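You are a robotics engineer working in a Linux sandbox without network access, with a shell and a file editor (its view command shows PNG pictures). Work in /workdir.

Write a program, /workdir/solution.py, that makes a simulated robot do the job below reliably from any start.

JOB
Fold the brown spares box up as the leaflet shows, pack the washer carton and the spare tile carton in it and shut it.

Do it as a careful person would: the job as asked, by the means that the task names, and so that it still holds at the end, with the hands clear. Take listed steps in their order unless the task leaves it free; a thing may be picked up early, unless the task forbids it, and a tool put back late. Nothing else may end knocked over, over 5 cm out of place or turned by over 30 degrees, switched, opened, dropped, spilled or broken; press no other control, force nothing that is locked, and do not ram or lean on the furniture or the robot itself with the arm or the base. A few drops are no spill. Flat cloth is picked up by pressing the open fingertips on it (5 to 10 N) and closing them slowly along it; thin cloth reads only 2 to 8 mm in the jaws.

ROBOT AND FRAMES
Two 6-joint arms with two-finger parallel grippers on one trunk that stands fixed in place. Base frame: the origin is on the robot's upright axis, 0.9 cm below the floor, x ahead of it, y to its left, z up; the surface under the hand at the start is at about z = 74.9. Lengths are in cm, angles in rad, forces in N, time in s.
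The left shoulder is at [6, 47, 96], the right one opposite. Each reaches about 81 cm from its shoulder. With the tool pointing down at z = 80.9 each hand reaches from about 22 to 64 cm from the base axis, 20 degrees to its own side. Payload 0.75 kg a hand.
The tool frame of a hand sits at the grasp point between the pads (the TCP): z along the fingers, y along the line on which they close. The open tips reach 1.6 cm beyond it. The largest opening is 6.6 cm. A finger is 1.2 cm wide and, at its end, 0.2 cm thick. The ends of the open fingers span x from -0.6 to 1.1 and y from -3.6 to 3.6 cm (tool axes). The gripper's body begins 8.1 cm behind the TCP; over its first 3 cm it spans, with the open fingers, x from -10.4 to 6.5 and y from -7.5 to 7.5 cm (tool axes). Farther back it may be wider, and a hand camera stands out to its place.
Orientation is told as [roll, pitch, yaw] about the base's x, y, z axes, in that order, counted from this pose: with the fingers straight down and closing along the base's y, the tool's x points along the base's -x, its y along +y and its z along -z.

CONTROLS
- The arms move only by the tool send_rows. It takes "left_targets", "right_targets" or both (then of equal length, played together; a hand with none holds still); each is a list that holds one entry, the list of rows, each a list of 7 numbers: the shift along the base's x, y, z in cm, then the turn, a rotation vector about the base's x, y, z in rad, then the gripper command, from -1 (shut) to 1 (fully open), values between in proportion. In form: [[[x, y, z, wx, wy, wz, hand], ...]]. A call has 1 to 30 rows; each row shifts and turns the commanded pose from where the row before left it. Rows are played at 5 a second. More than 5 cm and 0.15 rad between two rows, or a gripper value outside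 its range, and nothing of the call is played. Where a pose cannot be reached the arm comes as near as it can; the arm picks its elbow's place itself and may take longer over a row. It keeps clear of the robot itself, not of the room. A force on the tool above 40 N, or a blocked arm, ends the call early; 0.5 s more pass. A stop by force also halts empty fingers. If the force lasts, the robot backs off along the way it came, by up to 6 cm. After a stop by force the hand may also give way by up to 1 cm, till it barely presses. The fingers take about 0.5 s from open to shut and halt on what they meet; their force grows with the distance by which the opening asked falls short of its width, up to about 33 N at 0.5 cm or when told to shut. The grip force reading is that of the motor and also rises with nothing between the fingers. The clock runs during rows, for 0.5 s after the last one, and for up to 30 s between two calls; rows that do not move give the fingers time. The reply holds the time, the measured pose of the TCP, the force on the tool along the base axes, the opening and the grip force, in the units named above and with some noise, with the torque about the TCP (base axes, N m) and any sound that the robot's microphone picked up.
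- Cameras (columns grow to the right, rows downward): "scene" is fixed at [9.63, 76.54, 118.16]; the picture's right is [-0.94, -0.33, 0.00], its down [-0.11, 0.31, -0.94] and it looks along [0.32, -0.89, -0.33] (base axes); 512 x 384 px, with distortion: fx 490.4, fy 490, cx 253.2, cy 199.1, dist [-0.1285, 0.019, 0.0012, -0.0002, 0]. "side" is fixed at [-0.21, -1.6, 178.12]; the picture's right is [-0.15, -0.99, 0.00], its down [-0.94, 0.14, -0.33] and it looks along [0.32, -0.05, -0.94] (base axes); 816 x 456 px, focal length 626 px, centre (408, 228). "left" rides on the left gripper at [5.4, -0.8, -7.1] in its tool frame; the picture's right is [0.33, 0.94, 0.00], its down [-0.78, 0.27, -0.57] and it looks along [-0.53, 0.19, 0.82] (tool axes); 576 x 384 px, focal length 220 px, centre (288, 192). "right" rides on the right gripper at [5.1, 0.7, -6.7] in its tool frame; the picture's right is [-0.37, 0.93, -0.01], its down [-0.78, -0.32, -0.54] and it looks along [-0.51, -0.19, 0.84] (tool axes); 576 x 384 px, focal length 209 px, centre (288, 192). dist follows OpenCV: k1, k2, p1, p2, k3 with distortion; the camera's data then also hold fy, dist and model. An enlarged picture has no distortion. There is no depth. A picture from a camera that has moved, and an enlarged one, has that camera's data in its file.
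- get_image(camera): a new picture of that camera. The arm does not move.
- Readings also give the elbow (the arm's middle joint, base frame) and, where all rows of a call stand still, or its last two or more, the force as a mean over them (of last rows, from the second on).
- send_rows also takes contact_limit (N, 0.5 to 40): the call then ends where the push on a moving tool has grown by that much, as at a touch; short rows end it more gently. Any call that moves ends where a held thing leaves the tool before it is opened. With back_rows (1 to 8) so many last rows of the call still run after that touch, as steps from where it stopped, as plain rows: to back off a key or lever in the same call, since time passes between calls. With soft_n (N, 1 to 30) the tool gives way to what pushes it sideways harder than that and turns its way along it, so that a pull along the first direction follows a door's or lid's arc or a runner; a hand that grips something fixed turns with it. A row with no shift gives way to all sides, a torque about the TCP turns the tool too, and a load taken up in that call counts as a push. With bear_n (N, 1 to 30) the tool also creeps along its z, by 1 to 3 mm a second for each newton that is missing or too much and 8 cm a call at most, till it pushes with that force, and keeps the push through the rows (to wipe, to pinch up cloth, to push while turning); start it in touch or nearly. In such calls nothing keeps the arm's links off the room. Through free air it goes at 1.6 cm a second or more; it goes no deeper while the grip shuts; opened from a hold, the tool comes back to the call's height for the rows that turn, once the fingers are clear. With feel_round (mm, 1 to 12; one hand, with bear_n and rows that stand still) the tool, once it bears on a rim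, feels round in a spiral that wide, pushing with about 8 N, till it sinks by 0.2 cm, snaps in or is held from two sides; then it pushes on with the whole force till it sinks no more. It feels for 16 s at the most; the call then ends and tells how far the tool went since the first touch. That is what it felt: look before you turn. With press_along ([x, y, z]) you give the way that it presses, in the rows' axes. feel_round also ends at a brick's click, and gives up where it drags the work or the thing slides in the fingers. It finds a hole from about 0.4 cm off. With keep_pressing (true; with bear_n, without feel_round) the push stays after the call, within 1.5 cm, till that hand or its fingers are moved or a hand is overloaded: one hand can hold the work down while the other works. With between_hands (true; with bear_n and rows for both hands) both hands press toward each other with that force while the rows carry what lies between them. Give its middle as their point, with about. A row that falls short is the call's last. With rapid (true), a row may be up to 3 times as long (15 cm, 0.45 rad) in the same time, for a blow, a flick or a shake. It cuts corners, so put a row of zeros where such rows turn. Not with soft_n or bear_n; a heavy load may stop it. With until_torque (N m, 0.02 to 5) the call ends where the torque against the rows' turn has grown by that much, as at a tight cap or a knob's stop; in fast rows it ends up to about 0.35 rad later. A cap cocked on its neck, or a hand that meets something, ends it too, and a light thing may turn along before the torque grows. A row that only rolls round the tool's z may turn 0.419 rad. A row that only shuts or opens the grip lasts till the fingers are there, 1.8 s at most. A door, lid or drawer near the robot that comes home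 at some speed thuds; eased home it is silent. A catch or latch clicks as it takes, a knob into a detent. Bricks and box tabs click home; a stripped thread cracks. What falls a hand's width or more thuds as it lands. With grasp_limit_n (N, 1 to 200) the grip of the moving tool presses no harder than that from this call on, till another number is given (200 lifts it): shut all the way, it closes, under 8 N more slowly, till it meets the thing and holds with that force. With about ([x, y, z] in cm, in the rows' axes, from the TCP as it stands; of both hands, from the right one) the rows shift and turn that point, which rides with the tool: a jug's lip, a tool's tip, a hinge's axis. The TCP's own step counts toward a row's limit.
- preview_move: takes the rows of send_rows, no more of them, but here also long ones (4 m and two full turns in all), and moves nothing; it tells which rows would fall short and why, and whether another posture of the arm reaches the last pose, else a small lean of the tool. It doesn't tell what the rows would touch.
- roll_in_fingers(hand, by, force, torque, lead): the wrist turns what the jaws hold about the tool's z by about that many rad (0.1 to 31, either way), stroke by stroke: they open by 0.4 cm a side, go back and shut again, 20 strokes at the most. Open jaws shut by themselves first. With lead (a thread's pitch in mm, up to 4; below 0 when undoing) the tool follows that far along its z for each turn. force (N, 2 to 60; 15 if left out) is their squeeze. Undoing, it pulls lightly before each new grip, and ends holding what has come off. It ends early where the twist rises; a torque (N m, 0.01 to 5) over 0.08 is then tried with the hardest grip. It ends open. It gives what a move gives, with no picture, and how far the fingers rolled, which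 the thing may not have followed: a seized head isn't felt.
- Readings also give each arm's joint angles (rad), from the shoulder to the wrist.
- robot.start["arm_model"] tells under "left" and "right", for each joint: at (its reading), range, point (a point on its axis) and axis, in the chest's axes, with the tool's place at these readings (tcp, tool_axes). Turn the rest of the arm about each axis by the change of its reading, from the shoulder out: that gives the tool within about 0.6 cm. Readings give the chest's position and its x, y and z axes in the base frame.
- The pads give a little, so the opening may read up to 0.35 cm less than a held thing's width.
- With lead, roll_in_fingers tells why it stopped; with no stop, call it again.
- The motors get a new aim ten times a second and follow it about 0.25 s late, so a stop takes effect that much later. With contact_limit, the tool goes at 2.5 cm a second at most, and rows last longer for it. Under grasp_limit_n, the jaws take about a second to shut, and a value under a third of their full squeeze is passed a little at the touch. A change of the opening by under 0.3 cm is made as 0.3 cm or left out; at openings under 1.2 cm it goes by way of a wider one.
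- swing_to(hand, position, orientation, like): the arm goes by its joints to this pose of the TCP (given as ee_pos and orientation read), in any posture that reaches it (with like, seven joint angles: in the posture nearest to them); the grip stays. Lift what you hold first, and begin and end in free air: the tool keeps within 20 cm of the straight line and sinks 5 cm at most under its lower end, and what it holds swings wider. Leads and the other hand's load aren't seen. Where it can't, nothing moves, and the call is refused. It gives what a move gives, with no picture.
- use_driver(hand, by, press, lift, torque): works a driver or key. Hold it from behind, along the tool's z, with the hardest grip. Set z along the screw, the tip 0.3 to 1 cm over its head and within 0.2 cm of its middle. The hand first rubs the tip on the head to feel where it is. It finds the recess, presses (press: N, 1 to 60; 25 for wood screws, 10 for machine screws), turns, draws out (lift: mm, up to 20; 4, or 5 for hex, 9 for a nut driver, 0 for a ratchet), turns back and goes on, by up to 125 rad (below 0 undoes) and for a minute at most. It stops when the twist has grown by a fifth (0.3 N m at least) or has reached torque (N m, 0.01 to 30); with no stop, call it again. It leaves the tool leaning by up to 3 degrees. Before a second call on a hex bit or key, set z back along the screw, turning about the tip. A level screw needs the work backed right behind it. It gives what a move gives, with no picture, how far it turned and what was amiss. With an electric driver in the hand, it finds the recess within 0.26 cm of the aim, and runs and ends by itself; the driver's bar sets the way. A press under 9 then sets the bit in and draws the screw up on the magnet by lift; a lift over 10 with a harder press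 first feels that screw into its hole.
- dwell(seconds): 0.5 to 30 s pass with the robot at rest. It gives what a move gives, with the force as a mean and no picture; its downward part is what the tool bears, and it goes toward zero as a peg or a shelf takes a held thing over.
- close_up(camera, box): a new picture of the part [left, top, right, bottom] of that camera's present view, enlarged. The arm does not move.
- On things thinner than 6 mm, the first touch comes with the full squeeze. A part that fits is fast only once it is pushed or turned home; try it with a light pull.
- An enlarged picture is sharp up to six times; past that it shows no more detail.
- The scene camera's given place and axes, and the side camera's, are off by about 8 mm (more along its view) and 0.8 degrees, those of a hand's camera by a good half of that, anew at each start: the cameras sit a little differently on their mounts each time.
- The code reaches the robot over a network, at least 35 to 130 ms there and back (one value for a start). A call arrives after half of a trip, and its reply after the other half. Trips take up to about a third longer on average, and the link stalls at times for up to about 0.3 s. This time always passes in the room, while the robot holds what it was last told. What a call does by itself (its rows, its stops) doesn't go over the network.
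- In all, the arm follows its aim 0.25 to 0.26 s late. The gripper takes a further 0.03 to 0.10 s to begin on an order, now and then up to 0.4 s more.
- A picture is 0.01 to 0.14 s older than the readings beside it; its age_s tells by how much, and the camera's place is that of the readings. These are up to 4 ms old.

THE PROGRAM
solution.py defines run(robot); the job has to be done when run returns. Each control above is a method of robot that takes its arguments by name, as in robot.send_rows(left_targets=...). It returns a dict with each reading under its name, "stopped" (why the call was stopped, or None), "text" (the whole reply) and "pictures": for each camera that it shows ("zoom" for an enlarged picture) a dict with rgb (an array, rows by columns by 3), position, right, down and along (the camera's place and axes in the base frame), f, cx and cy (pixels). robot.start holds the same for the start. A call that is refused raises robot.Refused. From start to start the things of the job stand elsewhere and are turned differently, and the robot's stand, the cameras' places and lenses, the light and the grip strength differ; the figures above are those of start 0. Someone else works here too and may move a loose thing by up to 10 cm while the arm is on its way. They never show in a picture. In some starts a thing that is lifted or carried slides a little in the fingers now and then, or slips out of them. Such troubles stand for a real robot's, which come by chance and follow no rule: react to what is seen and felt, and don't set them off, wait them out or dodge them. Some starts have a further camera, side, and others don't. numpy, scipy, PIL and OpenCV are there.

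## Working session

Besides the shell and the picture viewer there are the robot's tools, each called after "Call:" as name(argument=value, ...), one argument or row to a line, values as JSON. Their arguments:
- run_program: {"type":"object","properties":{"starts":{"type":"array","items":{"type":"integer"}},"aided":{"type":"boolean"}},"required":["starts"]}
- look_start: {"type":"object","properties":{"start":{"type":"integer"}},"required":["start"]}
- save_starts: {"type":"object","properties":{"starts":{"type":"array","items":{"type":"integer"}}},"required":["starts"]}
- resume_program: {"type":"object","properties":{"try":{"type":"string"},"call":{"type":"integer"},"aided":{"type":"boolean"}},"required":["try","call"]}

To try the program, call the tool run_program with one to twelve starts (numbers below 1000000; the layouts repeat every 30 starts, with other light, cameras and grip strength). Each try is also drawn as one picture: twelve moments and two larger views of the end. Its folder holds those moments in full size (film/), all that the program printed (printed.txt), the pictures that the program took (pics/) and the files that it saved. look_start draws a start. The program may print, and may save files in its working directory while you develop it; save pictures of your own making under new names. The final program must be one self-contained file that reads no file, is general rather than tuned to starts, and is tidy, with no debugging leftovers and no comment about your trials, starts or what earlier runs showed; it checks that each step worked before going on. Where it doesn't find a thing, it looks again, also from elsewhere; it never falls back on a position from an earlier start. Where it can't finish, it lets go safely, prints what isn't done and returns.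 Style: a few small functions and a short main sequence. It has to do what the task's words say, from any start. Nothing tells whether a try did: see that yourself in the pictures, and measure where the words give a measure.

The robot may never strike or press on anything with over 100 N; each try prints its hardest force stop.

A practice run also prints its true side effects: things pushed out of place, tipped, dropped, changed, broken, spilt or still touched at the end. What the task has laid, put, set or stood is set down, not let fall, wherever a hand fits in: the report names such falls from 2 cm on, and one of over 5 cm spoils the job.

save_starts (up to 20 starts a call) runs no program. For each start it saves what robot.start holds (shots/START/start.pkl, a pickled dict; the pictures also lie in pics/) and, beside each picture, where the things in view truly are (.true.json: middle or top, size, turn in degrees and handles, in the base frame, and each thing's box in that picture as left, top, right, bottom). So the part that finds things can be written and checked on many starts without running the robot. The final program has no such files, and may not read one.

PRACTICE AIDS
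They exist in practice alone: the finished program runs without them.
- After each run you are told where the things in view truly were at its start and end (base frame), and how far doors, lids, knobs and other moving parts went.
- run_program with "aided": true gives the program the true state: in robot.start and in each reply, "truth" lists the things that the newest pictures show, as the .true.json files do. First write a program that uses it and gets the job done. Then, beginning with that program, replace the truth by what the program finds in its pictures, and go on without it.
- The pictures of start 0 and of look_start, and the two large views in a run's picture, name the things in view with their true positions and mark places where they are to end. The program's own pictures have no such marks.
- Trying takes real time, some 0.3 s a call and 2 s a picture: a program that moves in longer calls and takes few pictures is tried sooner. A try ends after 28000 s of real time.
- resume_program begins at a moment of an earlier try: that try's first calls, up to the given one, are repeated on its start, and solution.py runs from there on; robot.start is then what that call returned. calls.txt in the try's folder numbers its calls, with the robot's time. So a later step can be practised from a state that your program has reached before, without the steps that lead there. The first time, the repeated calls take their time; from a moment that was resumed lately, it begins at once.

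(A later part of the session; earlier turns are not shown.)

```bash
cd /workdir; ls; ls dev; cat dev/b.sh; cat dev/lib1.py; cat dev/truth.py
```

```text
dev
pics
runs
shots
solution.py
start0
v
b.sh
cal.pkl
calib.pkl
e1.py
e2.py
e3.py
e4.py
e5.py
e6.py
e7.py
e8.py
e9.py
flatfit.py
geo.py
kin.py
lay.py
lay2.py
layouts.pkl
lib0.py
lib1.py
m.py
plot.py
rig.py
summ.py
t1.py
t2.py
t3.py
t4.py
t5.py
t6.py
t7.py
t8.py
truth.py
#!/bin/bash
cd /workdir; cat dev/lib1.py dev/truth.py dev/rig.py dev/$1.py > solution.py
import numpy as np, cv2, pickle, time
from scipy.spatial.transform import Rotation as Rot
from PIL import Image
np.set_printoptions(suppress=True,precision=2,linewidth=200)
DOWN=np.diag([-1.,1,-1]); HANDS=('left','right'); JOINTS=[0,1,3,4,5,6]
def rv(v): return cv2.Rodrigues(np.asarray(v,float))[0]
def rpy(o): return Rot.from_euler('xyz',o).as_matrix()@DOWN
def logr(R): return Rot.from_matrix(R).as_rotvec()
def unit(v): v=np.asarray(v,float); return v/np.linalg.norm(v)
def frame(R=np.eye(3),p=(0,0,0)):
    T=np.eye(4); T[:3,:3]=R; T[:3,3]=p; return T
inv=np.linalg.inv
def app(T,P): return np.asarray(P,float)@T[:3,:3].T+T[:3,3]
def diff(A,B): return np.r_[A[:3,3]-B[:3,3],logr(A[:3,:3]@B[:3,:3].T)]
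def rd(r,h): return frame(rpy(r[h+'_orientation']),r[h+'_ee_pos'])
def jq(r,h): return np.array(r[h+'_joint angles'])[JOINTS]
def save(name,o): pickle.dump(o,open(name+'.pkl','wb'))
def hinge(pt,ax,a):
    R=rv(np.asarray(ax)*a); return frame(R,pt-R@pt)
FRICTION=np.array([4.5,11,8,2,1.5,5])*1e-3
class Kin:
    def __init__(s,m,chest):
        s.at=np.array(m['at'])[JOINTS]; s.rng=np.array(m['range'])[JOINTS]
        s.pt=np.array(m['point'])[JOINTS]+chest; s.ax=np.array([unit(m['axis'][k]) for k in JOINTS])
        s.T0=frame(Rot.from_matrix(np.array(m['tool_axes']).T).as_matrix(),np.array(m['tcp'])+chest)
    def chain(s,q):
        T=np.eye(4); P=np.zeros((6,3)); A=np.zeros((6,3))
        for i in range(6):
            P[i]=T[:3,:3]@s.pt[i]+T[:3,3]; A[i]=T[:3,:3]@s.ax[i]; T=T@hinge(s.pt[i],s.ax[i],q[i]-s.at[i])
        T=T@s.T0
        return T,np.vstack([np.cross(A,T[:3,3]-P).T,A.T]),P,A
    def fk(s,q): return s.chain(q)[0]
    def ik(s,T,q):
        q=np.array(q,float); W=np.array([1,1,1,20,20,20.])
        for i in range(50):
            T1,J,_,_=s.chain(q); e=diff(T,T1)*W
            if np.abs(e).max()<2e-3: break
            J=J*W[:,None]; d=np.linalg.solve(J.T@J+.3*np.eye(6),J.T@e)
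            q=np.clip(q+d*min(1,.4/np.abs(d).max()),s.rng[:,0]+.03,s.rng[:,1]-.03)
        return q,np.abs(e).max()
    def gravity(s,q):
        T,J,P,A=s.chain(q); tau=np.zeros(6)
        for pt,n,m in((P[2],2,.82),(P[4],3,.8),(T[:3,3],6,.38)): tau[:n]+=m*.098*np.cross(A,pt-P)[:n,2]
        return tau
    def sag(s,q): return s.gravity(q)/np.array([43,265,227,78,37,10.4])/1.6
PIV={'back wall':(0,6.65),'front wall':(0,-6.65),'inner wall':(0,-11.84),'left back ear':(-9.97,6.33),'left front ear':(-9.97,-6.33),'left lid wing':(-7.23,17.33),'left side':(-7.65,0),'lid':(0,11.15),'lid flap':(0,23.5),'right back ear':(9.97,6.33),'right front ear':(9.97,-6.33),'right lid wing':(7.23,17.33),'right side':(7.65,0),'wall top':(0,-11.16)}
def truepose(tr):
    A=[(0,0)];B=[tr[0]['centre'][:2]]
    for t in tr:
        n=t['name'][17:]
        if n in PIV: A.append(PIV[n]);B.append(t['pivot'][:2])
    A=np.array(A)@[1,1j];B=np.array(B)@[1,1j]; a=np.angle(((B-B.mean())*np.conj(A-A.mean())).sum()); c=B.mean()-A.mean()*np.exp(1j*a)
    return frame(rv([0,0,a]),[c.real,c.imag,tr[0]['centre'][2]])
```

```bash
cd /workdir; cat dev/rig.py; cat dev/e8.py; cat dev/e9.py; cat dev/m.py
```

```text
TIP=np.array([.25,0,1.6])
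def tool(at,z,y,point=TIP):
    z=unit(z); x=unit(np.cross(y,z)); R=np.c_[x,np.cross(z,x),z]
    return frame(R,np.asarray(at,float)-R@np.asarray(point,float))
def lean(deg,az):
    """tool z; the wrist leans by deg toward azimuth az (box frame)"""
    a,b=np.radians([deg,az]); return -np.array([np.sin(a)*np.cos(b),np.sin(a)*np.sin(b),np.cos(a)])
def blend(A,B,a):
    R=rv(a*logr(B[:3,:3]@A[:3,:3].T))@A[:3,:3]
    return frame(R,(1-a)*app(A,TIP)+a*app(B,TIP)-R@TIP)
class Arm(Kin):
    def __init__(s,S,h):
        super().__init__(S['arm_model'][h],np.array([0,0,96.])); s.h=h
        s.q=s.ik(rd(S,h),jq(S,h))[0]; s.lag=np.zeros(6); s.aim=s.fk(s.q+s.sag(s.q)); s.x=np.zeros(15); s.trim=np.array([0,0,.23]); s.grip=1.; s.bend=np.zeros(6); s.F=np.zeros(3)
    def true(s,q): return frame(p=s.x[:3])@s.fk(q+s.x[3:9])
    def solve(s,T,q):
        q,e=s.ik(frame(p=-s.x[:3])@T,q+s.x[3:9]); return q-s.x[3:9],e
    def row(s,q,grip,F):
        bend=s.chain(q)[1][:3].T@F/100/np.array([67,290,190,65,110,15])
        s.lag=np.clip(s.lag+4*(q-s.q)+bend-s.bend,-FRICTION,FRICTION); s.q=q; s.grip=grip; s.bend=bend; s.F=F
        T=frame(p=s.trim)@s.fk(q+s.sag(q)+s.lag+bend); d=diff(T,s.aim); s.aim=T
        return [*map(float,d),float(grip)]
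class Rig:
    def __init__(s,robot):
        s.robot=robot; s.r=robot.start; s.arm={h:Arm(s.r,h) for h in HANDS}; s.n=0; s.B=np.eye(4); s.log=[]
    def __getstate__(s): return {k:v for k,v in s.__dict__.items() if k!='robot'}
    def call(s,name,**kw):
        r=getattr(s.robot,name)(**kw); s.n+=1
        if 'time' in r:
            s.r=r
            for k in r:
                if 'reach' in k or 'sound' in k or 'heard' in k or (k=='stopped' and r[k]): print('!!',s.n,k,r[k])
        return r
    def now(s,h):
        a=s.arm[h]; return inv(s.B)@a.true(a.ik(rd(s.r,h),jq(s.r,h))[0])
    def plan(s,h): return inv(s.B)@s.arm[h].true(s.arm[h].q)
    def send(s,Q,**kw):
        n=len(next(iter(Q.values())))
        for i in range(0,n,30):
            r=s.call('send_rows',**{h+'_targets':[[s.arm[h].row(*q) for q in Q[h][i:i+30]]] for h in Q},**kw)
            if r['stopped']:
                for h in Q:
                    a=s.arm[h]; a.aim=rd(r,h); a.q=a.ik(a.aim,jq(r,h))[0]; a.F=np.zeros(3); a.bend=np.zeros(6); a.lag=np.zeros(6); a.aim=frame(p=a.trim)@a.fk(a.q+a.sag(a.q))
                return
    def move(s,left=None,right=None,v=1.5,gl=None,gr=None,hold=1,joint=False,**kw):
        """waypoint: T or (T,F) or (T,F,opening)"""
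        W={h:w if isinstance(w,list) else [w] for h,w in zip(HANDS,(left,right)) if w is not None}
        m=max([len(w) for w in W.values()]+[1]); Rb=s.B[:3,:3]
        for h,x in zip(HANDS,(gl,gr)):
            a=s.arm[h]
            if x is not None and h not in W: W[h]=[(s.plan(h),Rb.T@a.F)]
            if h not in W: continue
            g=a.grip if x is None else x/3.3-1; o=[(s.plan(h),a.F,g)]
            for w in W[h]+[W[h][-1]]*(m-len(W[h])):
                if isinstance(w,np.ndarray): w=(w,np.zeros(3))
                o.append((w[0],Rb@w[1],w[2]/3.3-1 if len(w)>2 else o[-1][2]))
            W[h]=o
        Q={h:[(s.arm[h].q,)] for h in W}
        for k in range(m):
            if joint:
                E={h:s.posture(h,W[h][k+1][0],Q[h][-1][0]) for h in W}; n=int(max(np.abs(E[h]-Q[h][-1][0])@[2,2,1.5,1,1,1] for h in W)/.12)+2
                for h in W: Q[h]+=[(q,W[h][k+1][2],np.zeros(3)) for q in np.linspace(Q[h][-1][0],E[h],n+1)[1:]]
                continue
            n=int(max(max(np.linalg.norm(d[:3])/v,np.linalg.norm(d[3:])/.09,np.linalg.norm(f)/5) for d,f in[(diff(W[h][k+1][0],W[h][k][0]),W[h][k+1][1]-W[h][k][1]) for h in W]))+1
            for h in W:
                (A,Fa,ga),(B,Fb,gb)=W[h][k:k+2]
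                for a in np.arange(1,n+1)/n:
                    q,e=s.arm[h].solve(s.B@blend(A,B,a),Q[h][-1][0])
                    if e>.05 or np.abs(q-Q[h][-1][0]).max()>.5: print('IK',h,round(e,2),q)
                    Q[h].append((q,ga+(gb-ga)*a,Fa+(Fb-Fa)*a))
        s.send({h:Q[h][1:]+[Q[h][-1]]*hold for h in Q},**kw)
    def posture(s,h,T,q0):
        a=s.arm[h]; best=None
        for q4 in(0,-1.5,1.5):
            for q6 in(-2,0,2):
                q,e=a.solve(s.B@T,np.array([.9,.4,1.8,q4,.8,q6])); c=e*100+np.abs(q-q0).sum()*.01+10*(q[4]<0)
                if best is None or c<best[0]: best=(c,q,e)
        if best[2]>.05: print('NO POSTURE',h,best)
        return best[1]
    def settle(s,*hands,tol=.1):
        for i in range(3):
            E={h:s.B[:3,:3]@(app(s.plan(h),TIP)-app(s.now(h),TIP)) for h in hands}; E={h:e for h,e in E.items() if np.linalg.norm(e)>tol}
            if not E: return
            for h,e in E.items(): s.arm[h].trim=s.arm[h].trim+e*.8
            s.move(**{h:s.plan(h) for h in E},hold=0)
    def rep(s,tag,*names,hands=HANDS):
        tr={t['name'][17:]:t for t in s.r['truth'] if t['name'].startswith('brown')}; b=tr.get('')
        o=f"{s.n} {tag} t={s.r['time']}"
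        if b: o+=f" box{app(inv(s.B),b['centre'])} {b['yaw']} {b['tilt']}"
        o+=' '+' '.join(f"{''.join(w[0] for w in n.split()).upper()}={tr[n]['now'] if n in tr else '?'}" for n in names)
        for h in hands: o+=f" | {h[0]} {app(s.now(h),TIP)} e{app(s.now(h),TIP)-app(s.plan(h),TIP)}"
        print(o)
    def snap(s,name,cams=('scene','side'),at=(0,3,3),size=22):
        ims=[]
        for cam in cams:
            if cam in HANDS: im=s.call('get_image',camera=cam)['pictures'][cam]['rgb']
            else:
                c=s.cams[cam]; d=app(s.B,at)-c['position']; z=d@c['along']; u=c['cx']+c['f']*(d@c['right'])/z; v=c['cy']+c['f']*(d@c['down'])/z; w=size*c['f']/z
                im=s.call('close_up',camera=cam,box=[u-w,v-w*.75,u+w,v+w*.75])['pictures']['zoom']['rgb']
                if cam=='side': im=im[:,104:712]
            ims.append(cv2.resize(im,(512,384),interpolation=cv2.INTER_AREA))
        Image.fromarray(np.hstack(ims)).save(f'snap_{s.n:03d}_{name}.png')
    def mark(s,name): save('ck_'+name,s.__getstate__()|{'arm':{h:a.__dict__ for h,a in s.arm.items()}}); print('CK',name,s.n)
def begin(robot,start=25,ck=None):
    g=Rig.__new__(Rig)
    if ck:
        g.__dict__=pickle.load(open('/workdir/runs/'+ck+'.pkl','rb')); g.robot=robot
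        for h in HANDS: a=Arm.__new__(Arm); a.__dict__=g.arm[h]; g.arm[h]=a
        return g
    g=Rig(robot); cal=pickle.load(open('/workdir/dev/cal.pkl','rb')); g.B=truepose(robot.start['truth']); g.B[2,3]-=.15
    g.cams={k:{a:b for a,b in v.items() if a!='rgb'} for k,v in robot.start['pictures'].items()}
    for h in HANDS:
        a=g.arm[h]; x=cal[start,h][0]; a.x=x[:15].copy(); a.x[3:9]+=x[15]*a.sag(np.array([.9,.6,1.4,0,1.1,0]))
    return g
X,Y,Z=np.eye(3)
X,Y,Z=np.eye(3)
def thing(g,n): return ([t for t in g.r['truth'] if t['name'].endswith(n)]+[{'now':np.nan}])[0]
def truebox(g):
    b=thing(g,'brown spares box'); return frame(rv([0,0,np.radians(b['yaw'])]),[*b['centre'][:2],g.B[2,3]])
def planar(g,x,y,yaw): return frame(rv([0,0,np.radians(yaw)]),[x,y,g.B[2,3]])
X,Y,Z=np.eye(3)
def run(robot):
    g=begin(robot,25)
    def L(a,z=0):
        return frame(p=[0,0,z])@hinge(np.array([-6.9,0,.25]),Y,np.radians(a))@tool([-9.55,-2,.18],lean(2.7,180),-X)
    LS=lambda:[t for t in g.r['truth'] if t['name'].endswith('left side')][0]['now']
    R=lambda x,z: tool([x,-1,z],lean(40,0),Y)
    g.move(L(0,5),R(14,10),joint=True,gl=5.8,gr=6)
    def reg(): b=g.r['truth'][0]; g.B=frame(rv([0,0,np.radians(b['yaw'])]),np.array(b['centre'])-[0,0,.15])
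    for a,t in((11,20),(35,.5)):
        reg()
        g.move(L(0,.8)); g.settle('left'); g.move([L(0,0),(L(0,0),-16*Z)],v=.3)
        g.move(gl=0,grasp_limit_n=9,hold=3)
        g.move([(L(b),-16*Z) for b in range(1,a+1,2)]); o=[LS()]; g.call('dwell',seconds=t); o+=[LS()]
        g.move(L(a,.3)); g.move(L(a,.5),gl=5.8); g.move(L(0,2.5)); o+=[LS()]; g.call('dwell',seconds=10); o+=[LS()]; print(o)
    reg()
    def arc(a,r):
        c,s=np.cos(np.radians(a)),np.sin(np.radians(a))
        return tool([-7.65-r*c-.15*s,-2,.15+r*s-.15*c],lean(50,180),-X,[.25,3.35,1.6])
    g.move(frame(p=[0,0,4])@arc(2,5.5),R(5,3),joint=True,gl=6.6)
    g.move(arc(2,5.5),[R(5,.7),(R(5,.7),-16*Z)],v=.7); g.mark('ready')
    g.move(arc(3,4.0)); g.snap('a',('scene','left'),at=(-10,-2,1),size=7)
    b0=10
    for a in(60,90,120,140):
        g.move([arc(b,3.7) for b in range(b0,a+1,10)],v=.7); o=[LS(),g.r['left_ft_force']]
        b0=max(10,a-70)
        g.move([arc(b,3.7) for b in range(a,b0-1,-10)],v=.8); o+=[LS()]
        g.call('dwell',seconds=10); o+=[LS()]
        g.move([arc(b,3.7) for b in range(b0,a+1,10)],v=.7); g.call('dwell',seconds=20); o+=[LS()]
        g.move([arc(b,3.7) for b in range(a,b0-1,-10)],v=.8); o+=[LS()]
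        g.call('dwell',seconds=20); o+=[LS()]; print(a,o)
    g.snap('c')
def run(robot):
    g=begin(robot,25)
    def pinch(h,s,y,xin,xout,tilt,G,P,steps):
        n=('left' if s<0 else 'right')+' side'; w=xout-xin; k='g'+h[0]; g.B=truebox(g) if g.n else g.B
        L=lambda a,z=0: frame(p=[0,0,z])@hinge(np.array([s*(xin+.25),0,.2]),-s*Y,np.radians(a))@tool([s*(xin+xout)/2,y,.18],lean(tilt,90-90*s),-X)
        g.move(**{h:L(0,5),k:w},joint=True); g.move(**{h:L(0,.8)}); g.settle(h); g.move(**{h:[L(0),(L(0),-P*Z)]},v=.3)
        g.move(**{k:w-1.8},grasp_limit_n=G,hold=4); st=lambda:(thing(g,n)['now'],g.r[h+'_opening'],g.r[h+'_gripper_force']); o=[app(g.now(h),TIP),st()]; b=0
        for a in steps:
            g.move(**{h:[(L(c),-P*Z) for c in range(b+4,a+1,4)]}); b=a; o.append(st())
        g.snap('a',('scene',h),at=(s*10,y,1),size=7)
        g.call('dwell',seconds=8); o.append(st())
        g.move(**{h:L(a,.2)}); g.move(**{h:L(a,.7),k:g.r[h+'_opening']+.5}); g.move(**{h:L(a,3)}); g.move(**{h:frame(p=[s*8,0,0])@L(-10,6)}); print(h,o,st(),thing(g,'brown spares box')['centre'])
    g.move(right=tool([18,0,10],lean(20,0),-X),joint=True)
    pinch('left',-1,-2,6.7,12.45,2.4,4,16,(12,28))
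    pinch('right',1,8.2,7.5,12.35,1.5,10,9,(12,28,44))
import glob,sys,numpy as np,cv2
from PIL import Image
run=sorted(glob.glob('/workdir/runs/*'))[-1] if len(sys.argv)<2 or sys.argv[1]=='-' else glob.glob('/workdir/runs/'+sys.argv[1]+'*')[0]
fs=sorted(glob.glob(run+'/snap_*.png')); T=[]
if len(sys.argv)>2: fs=eval('fs['+sys.argv[2]+']')
for f in fs:
    im=np.array(Image.open(f))
    for i in range(0,im.shape[1],512):
        t=im[:,i:i+512].copy(); cv2.putText(t,f.split('snap_')[1][:-4],(4,18),0,.6,(255,255,0),2); T.append(t)
c=4 if len(T)>6 else 3 if len(T)!=4 else 2
while len(T)%c: T.append(T[0]*0)
im=Image.fromarray(np.vstack([np.hstack(T[i:i+c]) for i in range(0,len(T),c)]))
if c==4: im=im.resize((im.size[0]*3//4,im.size[1]*3//4),Image.LANCZOS)
im.save('/workdir/v/a.png'); print(run,len(fs))
```

View /workdir/v/leaf.png

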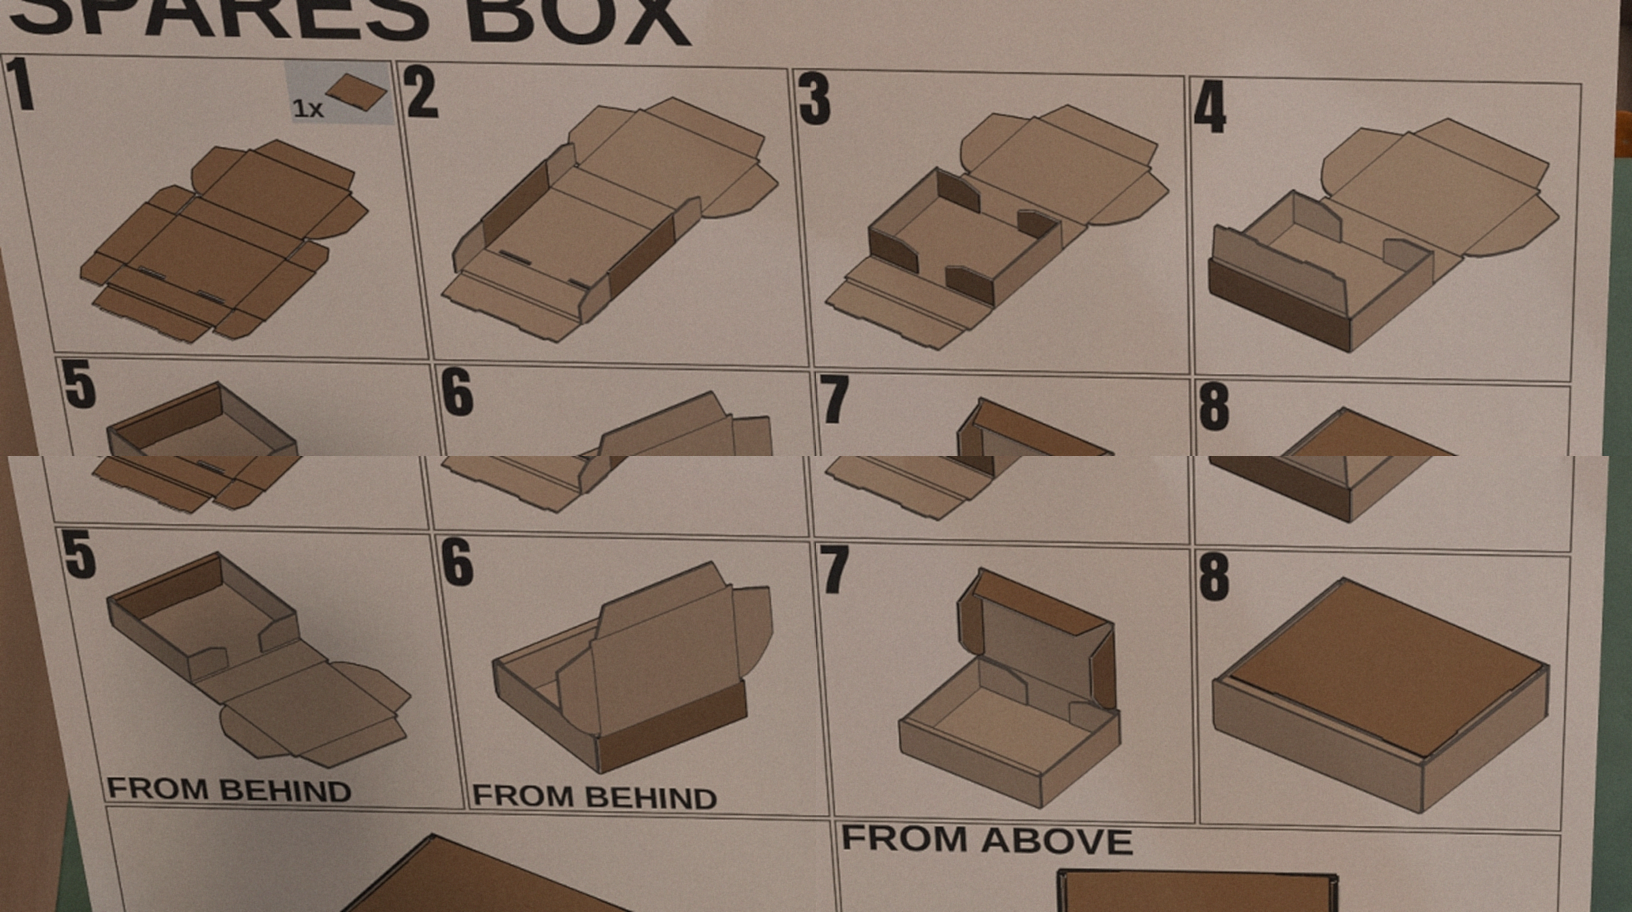

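```bash
cd /workdir; cat dev/lay2.py; ls v; ls shots/15 shots/15/pics; cat dev/flatfit.py; cat dev/t7.py; cat dev/e4.py
```

```text
import pickle,json,glob,numpy as np,cv2,sys
from PIL import Image
np.set_printoptions(suppress=True,precision=0,linewidth=200)
k=9; im=np.full((70*k,130*k,3),255,np.uint8); px=lambda p:(int((55-p[1])*k),int((80-p[0])*k))
for x in range(10,80,10): cv2.line(im,px((x,55)),px((x,-75)),(220,)*3); cv2.putText(im,str(x),px((x,55)),0,.4,(0,0,0))
for y in range(-70,55,10): cv2.line(im,px((10,y)),px((80,y)),(220,)*3); cv2.putText(im,str(y),px((11,y)),0,.4,(0,0,0))
L={}
for s in range(30):
    d=pickle.load(open(f'shots/{s}/start.pkl','rb')); T={}
    for f in glob.glob(f'shots/{s}/pics/*.true.json')+glob.glob(f'shots/{s+30}/pics/*.true.json'):
        for t in json.load(open(f))['things']: T[t['name']+(str(t['centre'][1]>-25) if 'leaf' in t['name'] else '')]=t
    z=T['brown spares box']['centre'][2]; c=d['pictures']['side']
    ys,xs=np.meshgrid(np.arange(-40,35,.5),np.arange(10,45,.25))
    P=np.stack([xs,ys,xs*0+z],-1)-c['position']; w=P@c['along']
    a=cv2.remap(c['rgb'],(c['cx']+c['f']*(P@c['right'])/w).astype('f4'),(c['cy']+c['f']*(P@c['down'])/w).astype('f4'),1).astype(float)
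    ch=(a[...,1]-a[...,0])/(a[...,1]+a[...,0]+10); m=cv2.morphologyEx((cv2.blur(ch,(3,3))>np.percentile(ch,90)-.04).astype('u1'),cv2.MORPH_OPEN,np.ones((5,5)))>0
    H=cv2.convexHull(np.c_[xs[m],ys[m]].astype('f4'))[:,0]
    for p,q in zip(H,np.roll(H,1,0)):
        if abs(p[1]-q[1])>8 and p[0]<40: cv2.line(im,px(p),px(q),(0,160,0))
    L[s]=T
    for n,t in T.items():
        if 'spares' in n or 'centre' not in t: continue
        e=np.exp(1j*np.radians(t['yaw'])); Q=[complex(*t['centre'][:2])+e*complex(a*t['size'][0]/2,b*t['size'][1]/2) for a,b in((1,1),(1,-1),(-1,-1),(-1,1))]
        col=(255,0,0) if 'leaf' in n else (200,200,200) if 'carton' in n else (0,0,255) if t['size'][2]>4 else (200,160,0)
        cv2.polylines(im,[np.array([px((q.real,q.imag)) for q in Q])],True,col)
        if 'leaf' in n: q=min(Q,key=lambda q:abs(q-35+15j)); cv2.putText(im,str(s),px((q.real,q.imag)),0,.4,(0,0,0))
    cv2.putText(im,str(s),px(T['brown spares box']['centre']),0,.45,(150,60,0))
pickle.dump(L,open('dev/layouts.pkl','wb'))
Image.fromarray(im).save('v/lay.png')
print({n:t.get('size') for T in L.values() for n,t in T.items() if 'spares' not in n})
print(L[25]['brown spares box lid flap'] if 'brown spares box lid flap' in L[25] else [T for T in L.values() if 'brown spares box lid flap' in T][0]['brown spares box lid flap'])
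006_start17.png
006_start4.png
a.png
lay.png
leaf.png
rect.png
side0.png
side1.png
side2.png
shots/15:
pics
start.pkl

shots/15/pics:
000_left.json
000_left.png
000_left.true.json
000_right.json
000_right.png
000_right.true.json
000_scene.json
000_scene.png
000_scene.true.json
000_side.json
000_side.png
000_side.true.json
from scipy import ndimage as ndi
from scipy.optimize import least_squares
HALF=[(5.57,27.2),(6.71,23.5),(7.27,23.5),(7.27,22.85),(10.9,21.45),(10.9,15.98),(9.85,13.87),(8.75,12.48),(7.95,11.97),(7.27,11.85),(7.27,11.15),(7.65,11.15),(7.65,6.35),(7.97,6.35),(7.97,11.6),(10.94,11.6),(11.95,9.6),(11.95,6.35),(12.15,6.35),(12.15,-6.35),(11.95,-6.35),(11.95,-10.13),(10.95,-12.15),(7.97,-12.15),(7.97,-6.35),(7.65,-6.35),(7.65,-6.65),(7.8,-7.2),(7.8,-11.17),(7.4,-11.17),(7.4,-11.84),(7.08,-16.12),(5.95,-16.12),(5.78,-16.42),(2.62,-16.42),(2.45,-16.12)]
OUT=np.array(HALF+[(-x,y) for x,y in HALF[::-1]])[::-1]   # ccw
SLOTS=[np.array([(s*4.2-1.84,-6.23),(s*4.2-1.84,-5.75),(s*4.2+1.84,-5.75),(s*4.2+1.84,-6.23)]) for s in(1,-1)]
def samples(polys,step=.4):
    P=[];N=[]
    for p in polys:
        for a,b in zip(p,np.roll(p,-1,0)):
            L=np.linalg.norm(b-a); n=int(L/step); t=(b-a)/L
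            for k in range(n if L>.75 else 0): P.append(a+(b-a)*(k+.5)/n); N.append([t[1],-t[0]])
    return np.c_[P,np.zeros(len(P))],np.c_[N,np.zeros(len(N))]
EP,EN=samples([OUT]+SLOTS)
def camR(c): return Rot.from_matrix(np.array([c['right'],c['down'],c['along']]).T).as_matrix()
def pj(c,R,t,P):
    d=(P-t)@R; return d[...,:2]/np.maximum(d[...,2:],.1)*c['f']+[c['cx'],c['cy']]
def fit_flat(c,R,t,ranges=(30,20,12,8,5,3,2,2),dbg=None):
    """R,t camera pose in box frame"""
    im=cv2.GaussianBlur(c['rgb'].astype(np.float32),(0,0),.7); H,W=im.shape[:2]
    R0,t0=R,t
    for rg in ranges:
        P=EP.copy(); P[:,2]=np.where(((t-P)*EN).sum(1)>0,-.15,.15)
        u=pj(c,R,t,P); T=np.cross([0,0,1],EN); tt=pj(c,R,t,P+.05*T)-u; tt/=np.linalg.norm(tt,axis=1)[:,None]+1e-9
        n=np.c_[tt[:,1],-tt[:,0]]; n*=np.sign(((pj(c,R,t,P+.05*EN)-u)*n).sum(1))[:,None]
        s=np.arange(-rg-3,rg+3.01,.5); g=u[:,None]+n[:,None]*s[None,:,None]-.5
        v=cv2.remap(im,g[...,0].astype(np.float32),g[...,1].astype(np.float32),cv2.INTER_LINEAR,borderValue=(0,0,0))
        ch=(v[...,0]-v[...,1])/(v[...,0]+v[...,1]+10)
        ok=(ch[:,:-12]>.05)&(ch[:,12:]<-.04)
        f=v[...,0]-.7*v[...,1]; gr=(f[:,4:-8]-f[:,8:-4])*ok
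        k=gr.argmax(1); i=np.arange(len(k)); good=gr[i,k]>5
        ff=f[i[:,None],k[:,None]+np.arange(13)]; d=np.maximum(-np.diff(ff,axis=1),0)**2
        off=s[k]+.25+.5*(d*np.arange(12)).sum(1)/(d.sum(1)+1e-9)
        m=u+n*off[:,None]
        def res(x):
            R2=rv(x[:3])@R0; t2=t0+x[3:]
            return np.r_[((pj(c,R2,t2,P[good])-m[good])*n[good]).sum(1),x[:3]*rg,x[3:]*rg*(.5 if rg>8 else .05)]
        o=least_squares(res,np.r_[logr(R@R0.T),t-t0],loss='cauchy',f_scale=rg/5)
        R=rv(o.x[:3])@R0; t=t0+o.x[3:]
    if dbg is not None:
        a=c['rgb'].copy()
        for p,gd in zip(pj(c,R,t,P),good): cv2.circle(a,(int(p[0]),int(p[1])),1,(0,255,255) if gd else (255,0,0),-1)
        dbg.append(a)
    return R,t,good.sum(),np.median(np.abs(o.fun[:-6]))
for f in('lib1','flatfit'): exec(open(f'dev/{f}.py').read())
allr=pickle.load(open('dev/calib.pkl','rb')); cal={}; ims=[]
def X6(x): return frame(rv(x[3:6]),x[:3])
for run,(rec,am) in allr.items():
  s=int(run.split('start')[1]); S=pickle.load(open(f'shots/{s}/start.pkl','rb')) if s<40 else None
  V=pickle.load(open(f'runs/{run}/views.pkl','rb'))[0]
  for h in HANDS:
    K=Kin(am[h],np.array([0,0,96])); D=[(K.ik(r['T'],r['q'])[0],r['Tt']@r['mount']) for r in rec if r['h']==h and r['n']>110 and r['e']<.17]
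    Ms=[r['mount'] for r in rec if r['h']==h]; M=Ms[0]; print('mount sd',np.std([diff(m,M) for m in Ms],0)*100)
    def res(x): return np.r_[np.concatenate([diff(frame(p=x[:3])@K.fk(q+x[3:9]+x[15]*K.sag(q))@M@X6(x[9:15]),T)*[1,1,1,20,20,20]/.05 for q,T in D]),x/np.r_[[.4]*3,[.01]*3,[.03]*3,.4,.4,.8,[.01]*3,.3]]
    o=least_squares(res,np.zeros(16)); x=o.x; print(run,h,x[:3],x[3:9]*1000,x[9:12],x[12:15]*1000,x[15:],np.std(o.fun)*.05)
    cal[s,h]=(x,M@X6(x[9:15]))
    c=[v[3] for v in V if v[0]==h]; im=np.percentile([a['rgb'] for a in c],70,axis=0).astype(np.uint8); Mc=cal[s,h][1]
    for im,w in((im,0),(np.array(Image.open(f'runs/{run}/pics/000_{h}.png').convert('RGB')),3.3)):
        a=cv2.resize((255*(im/255)**.6).astype(np.uint8),None,fx=4,fy=4,interpolation=cv2.INTER_CUBIC)
        P=np.array([[x_,y*w,1.6] for x_ in(-.3,.8) for y in(-1,1)]); u=pj(c[0],Mc[:3,:3],Mc[:3,3],P)*4
        for p in u: cv2.circle(a,(int(p[0]),int(p[1])),2,(255,0,0),-1)
        for p in (u[:1] if w==0 else u[:2]): ims.append(a[int(p[1])-130:int(p[1])+130,int(p[0])-130:int(p[0])+130])
Image.fromarray(np.vstack([np.hstack(ims[i:i+6]) for i in(0,6,12)])).save('v/a.png'); save('dev/cal',cal)
def run(robot):
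    S=robot.start; rng=np.random.default_rng(int(S['left_ee_pos'][0]*100)); c=np.array(S['truth'][0]['centre'])
    K={h:Kin(S['arm_model'][h],np.array(S['chest position'])) for h in HANDS}
    Q={h:jq(S,h) for h in HANDS}; C={h:K[h].fk(Q[h]+K[h].sag(Q[h])) for h in HANDS}
    def goq(h,q):
        n=int(np.abs(q-Q[h]).sum()/.13)+2; rows=[]; d=np.sign(q-Q[h])*FRICTION
        for a in np.r_[np.linspace(0,1,n+1)[1:-1],1-.5/n,1-.15/n,1,1]:
            x=Q[h]+(q-Q[h])*a; T=K[h].fk(x+K[h].sag(x)+d); e=diff(T,C[h]); m=int(np.linalg.norm(e[:3])/4.5)+1
            rows+=[[*map(float,e/m),-1.]]*m; C[h]=T
        for i in range(0,len(rows),30): r=robot.send_rows(**{h+'_targets':[rows[i:i+30]]})
        Q[h]=q; return r
    park={h:K[h].ik(frame(DOWN,[30,sg*36,102]),Q[h])[0] for h,sg in zip(HANDS,(1,-1))}
    out=[]
    for h,sg in zip(HANDS,(1,-1)):
        for g in HANDS: goq(g,park[g])
        k=0
        while k<40:
            R=rv(np.r_[rng.uniform(-.8,.8,2),0])@rpy([0,0,rng.uniform(-3.1,3.1)])
            p=c+[3,0,0]+rng.uniform(-5,5,3)*[1,1,0]-R[:,2]*rng.uniform(8,18)
            q,e=K[h].ik(frame(R,p),park[h])
            if e>.01 or q[4]<.3 or R[2,2]>-.55 or q[2]<.5 or np.abs(q-Q[h]).sum()>3.5: continue
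            ok=True
            for a in np.linspace(0,1,8):
                T=K[h].fk(Q[h]+(q-Q[h])*a); P=app(T,[[0,0,2],[-11,0,-13],[7,0,-8],[0,8,-8],[0,-8,-8],[0,0,-20]])
                ok&=P[:,2].min()>c[2]+4 and P[:,0].max()<50 and ((P[:,0]>23)|(P[:,2]>97)).all()
            if not ok: continue
            r=goq(h,q); k+=1
            out.append((h,C[h],dict(r),robot.get_image(camera=h)['pictures'][h],q))
            if r['stopped'] or any('reach' in x for x in r): print(h,k,r['text'][-500:-130])
    save('views',(out,S['truth'],S['arm_model']))
```

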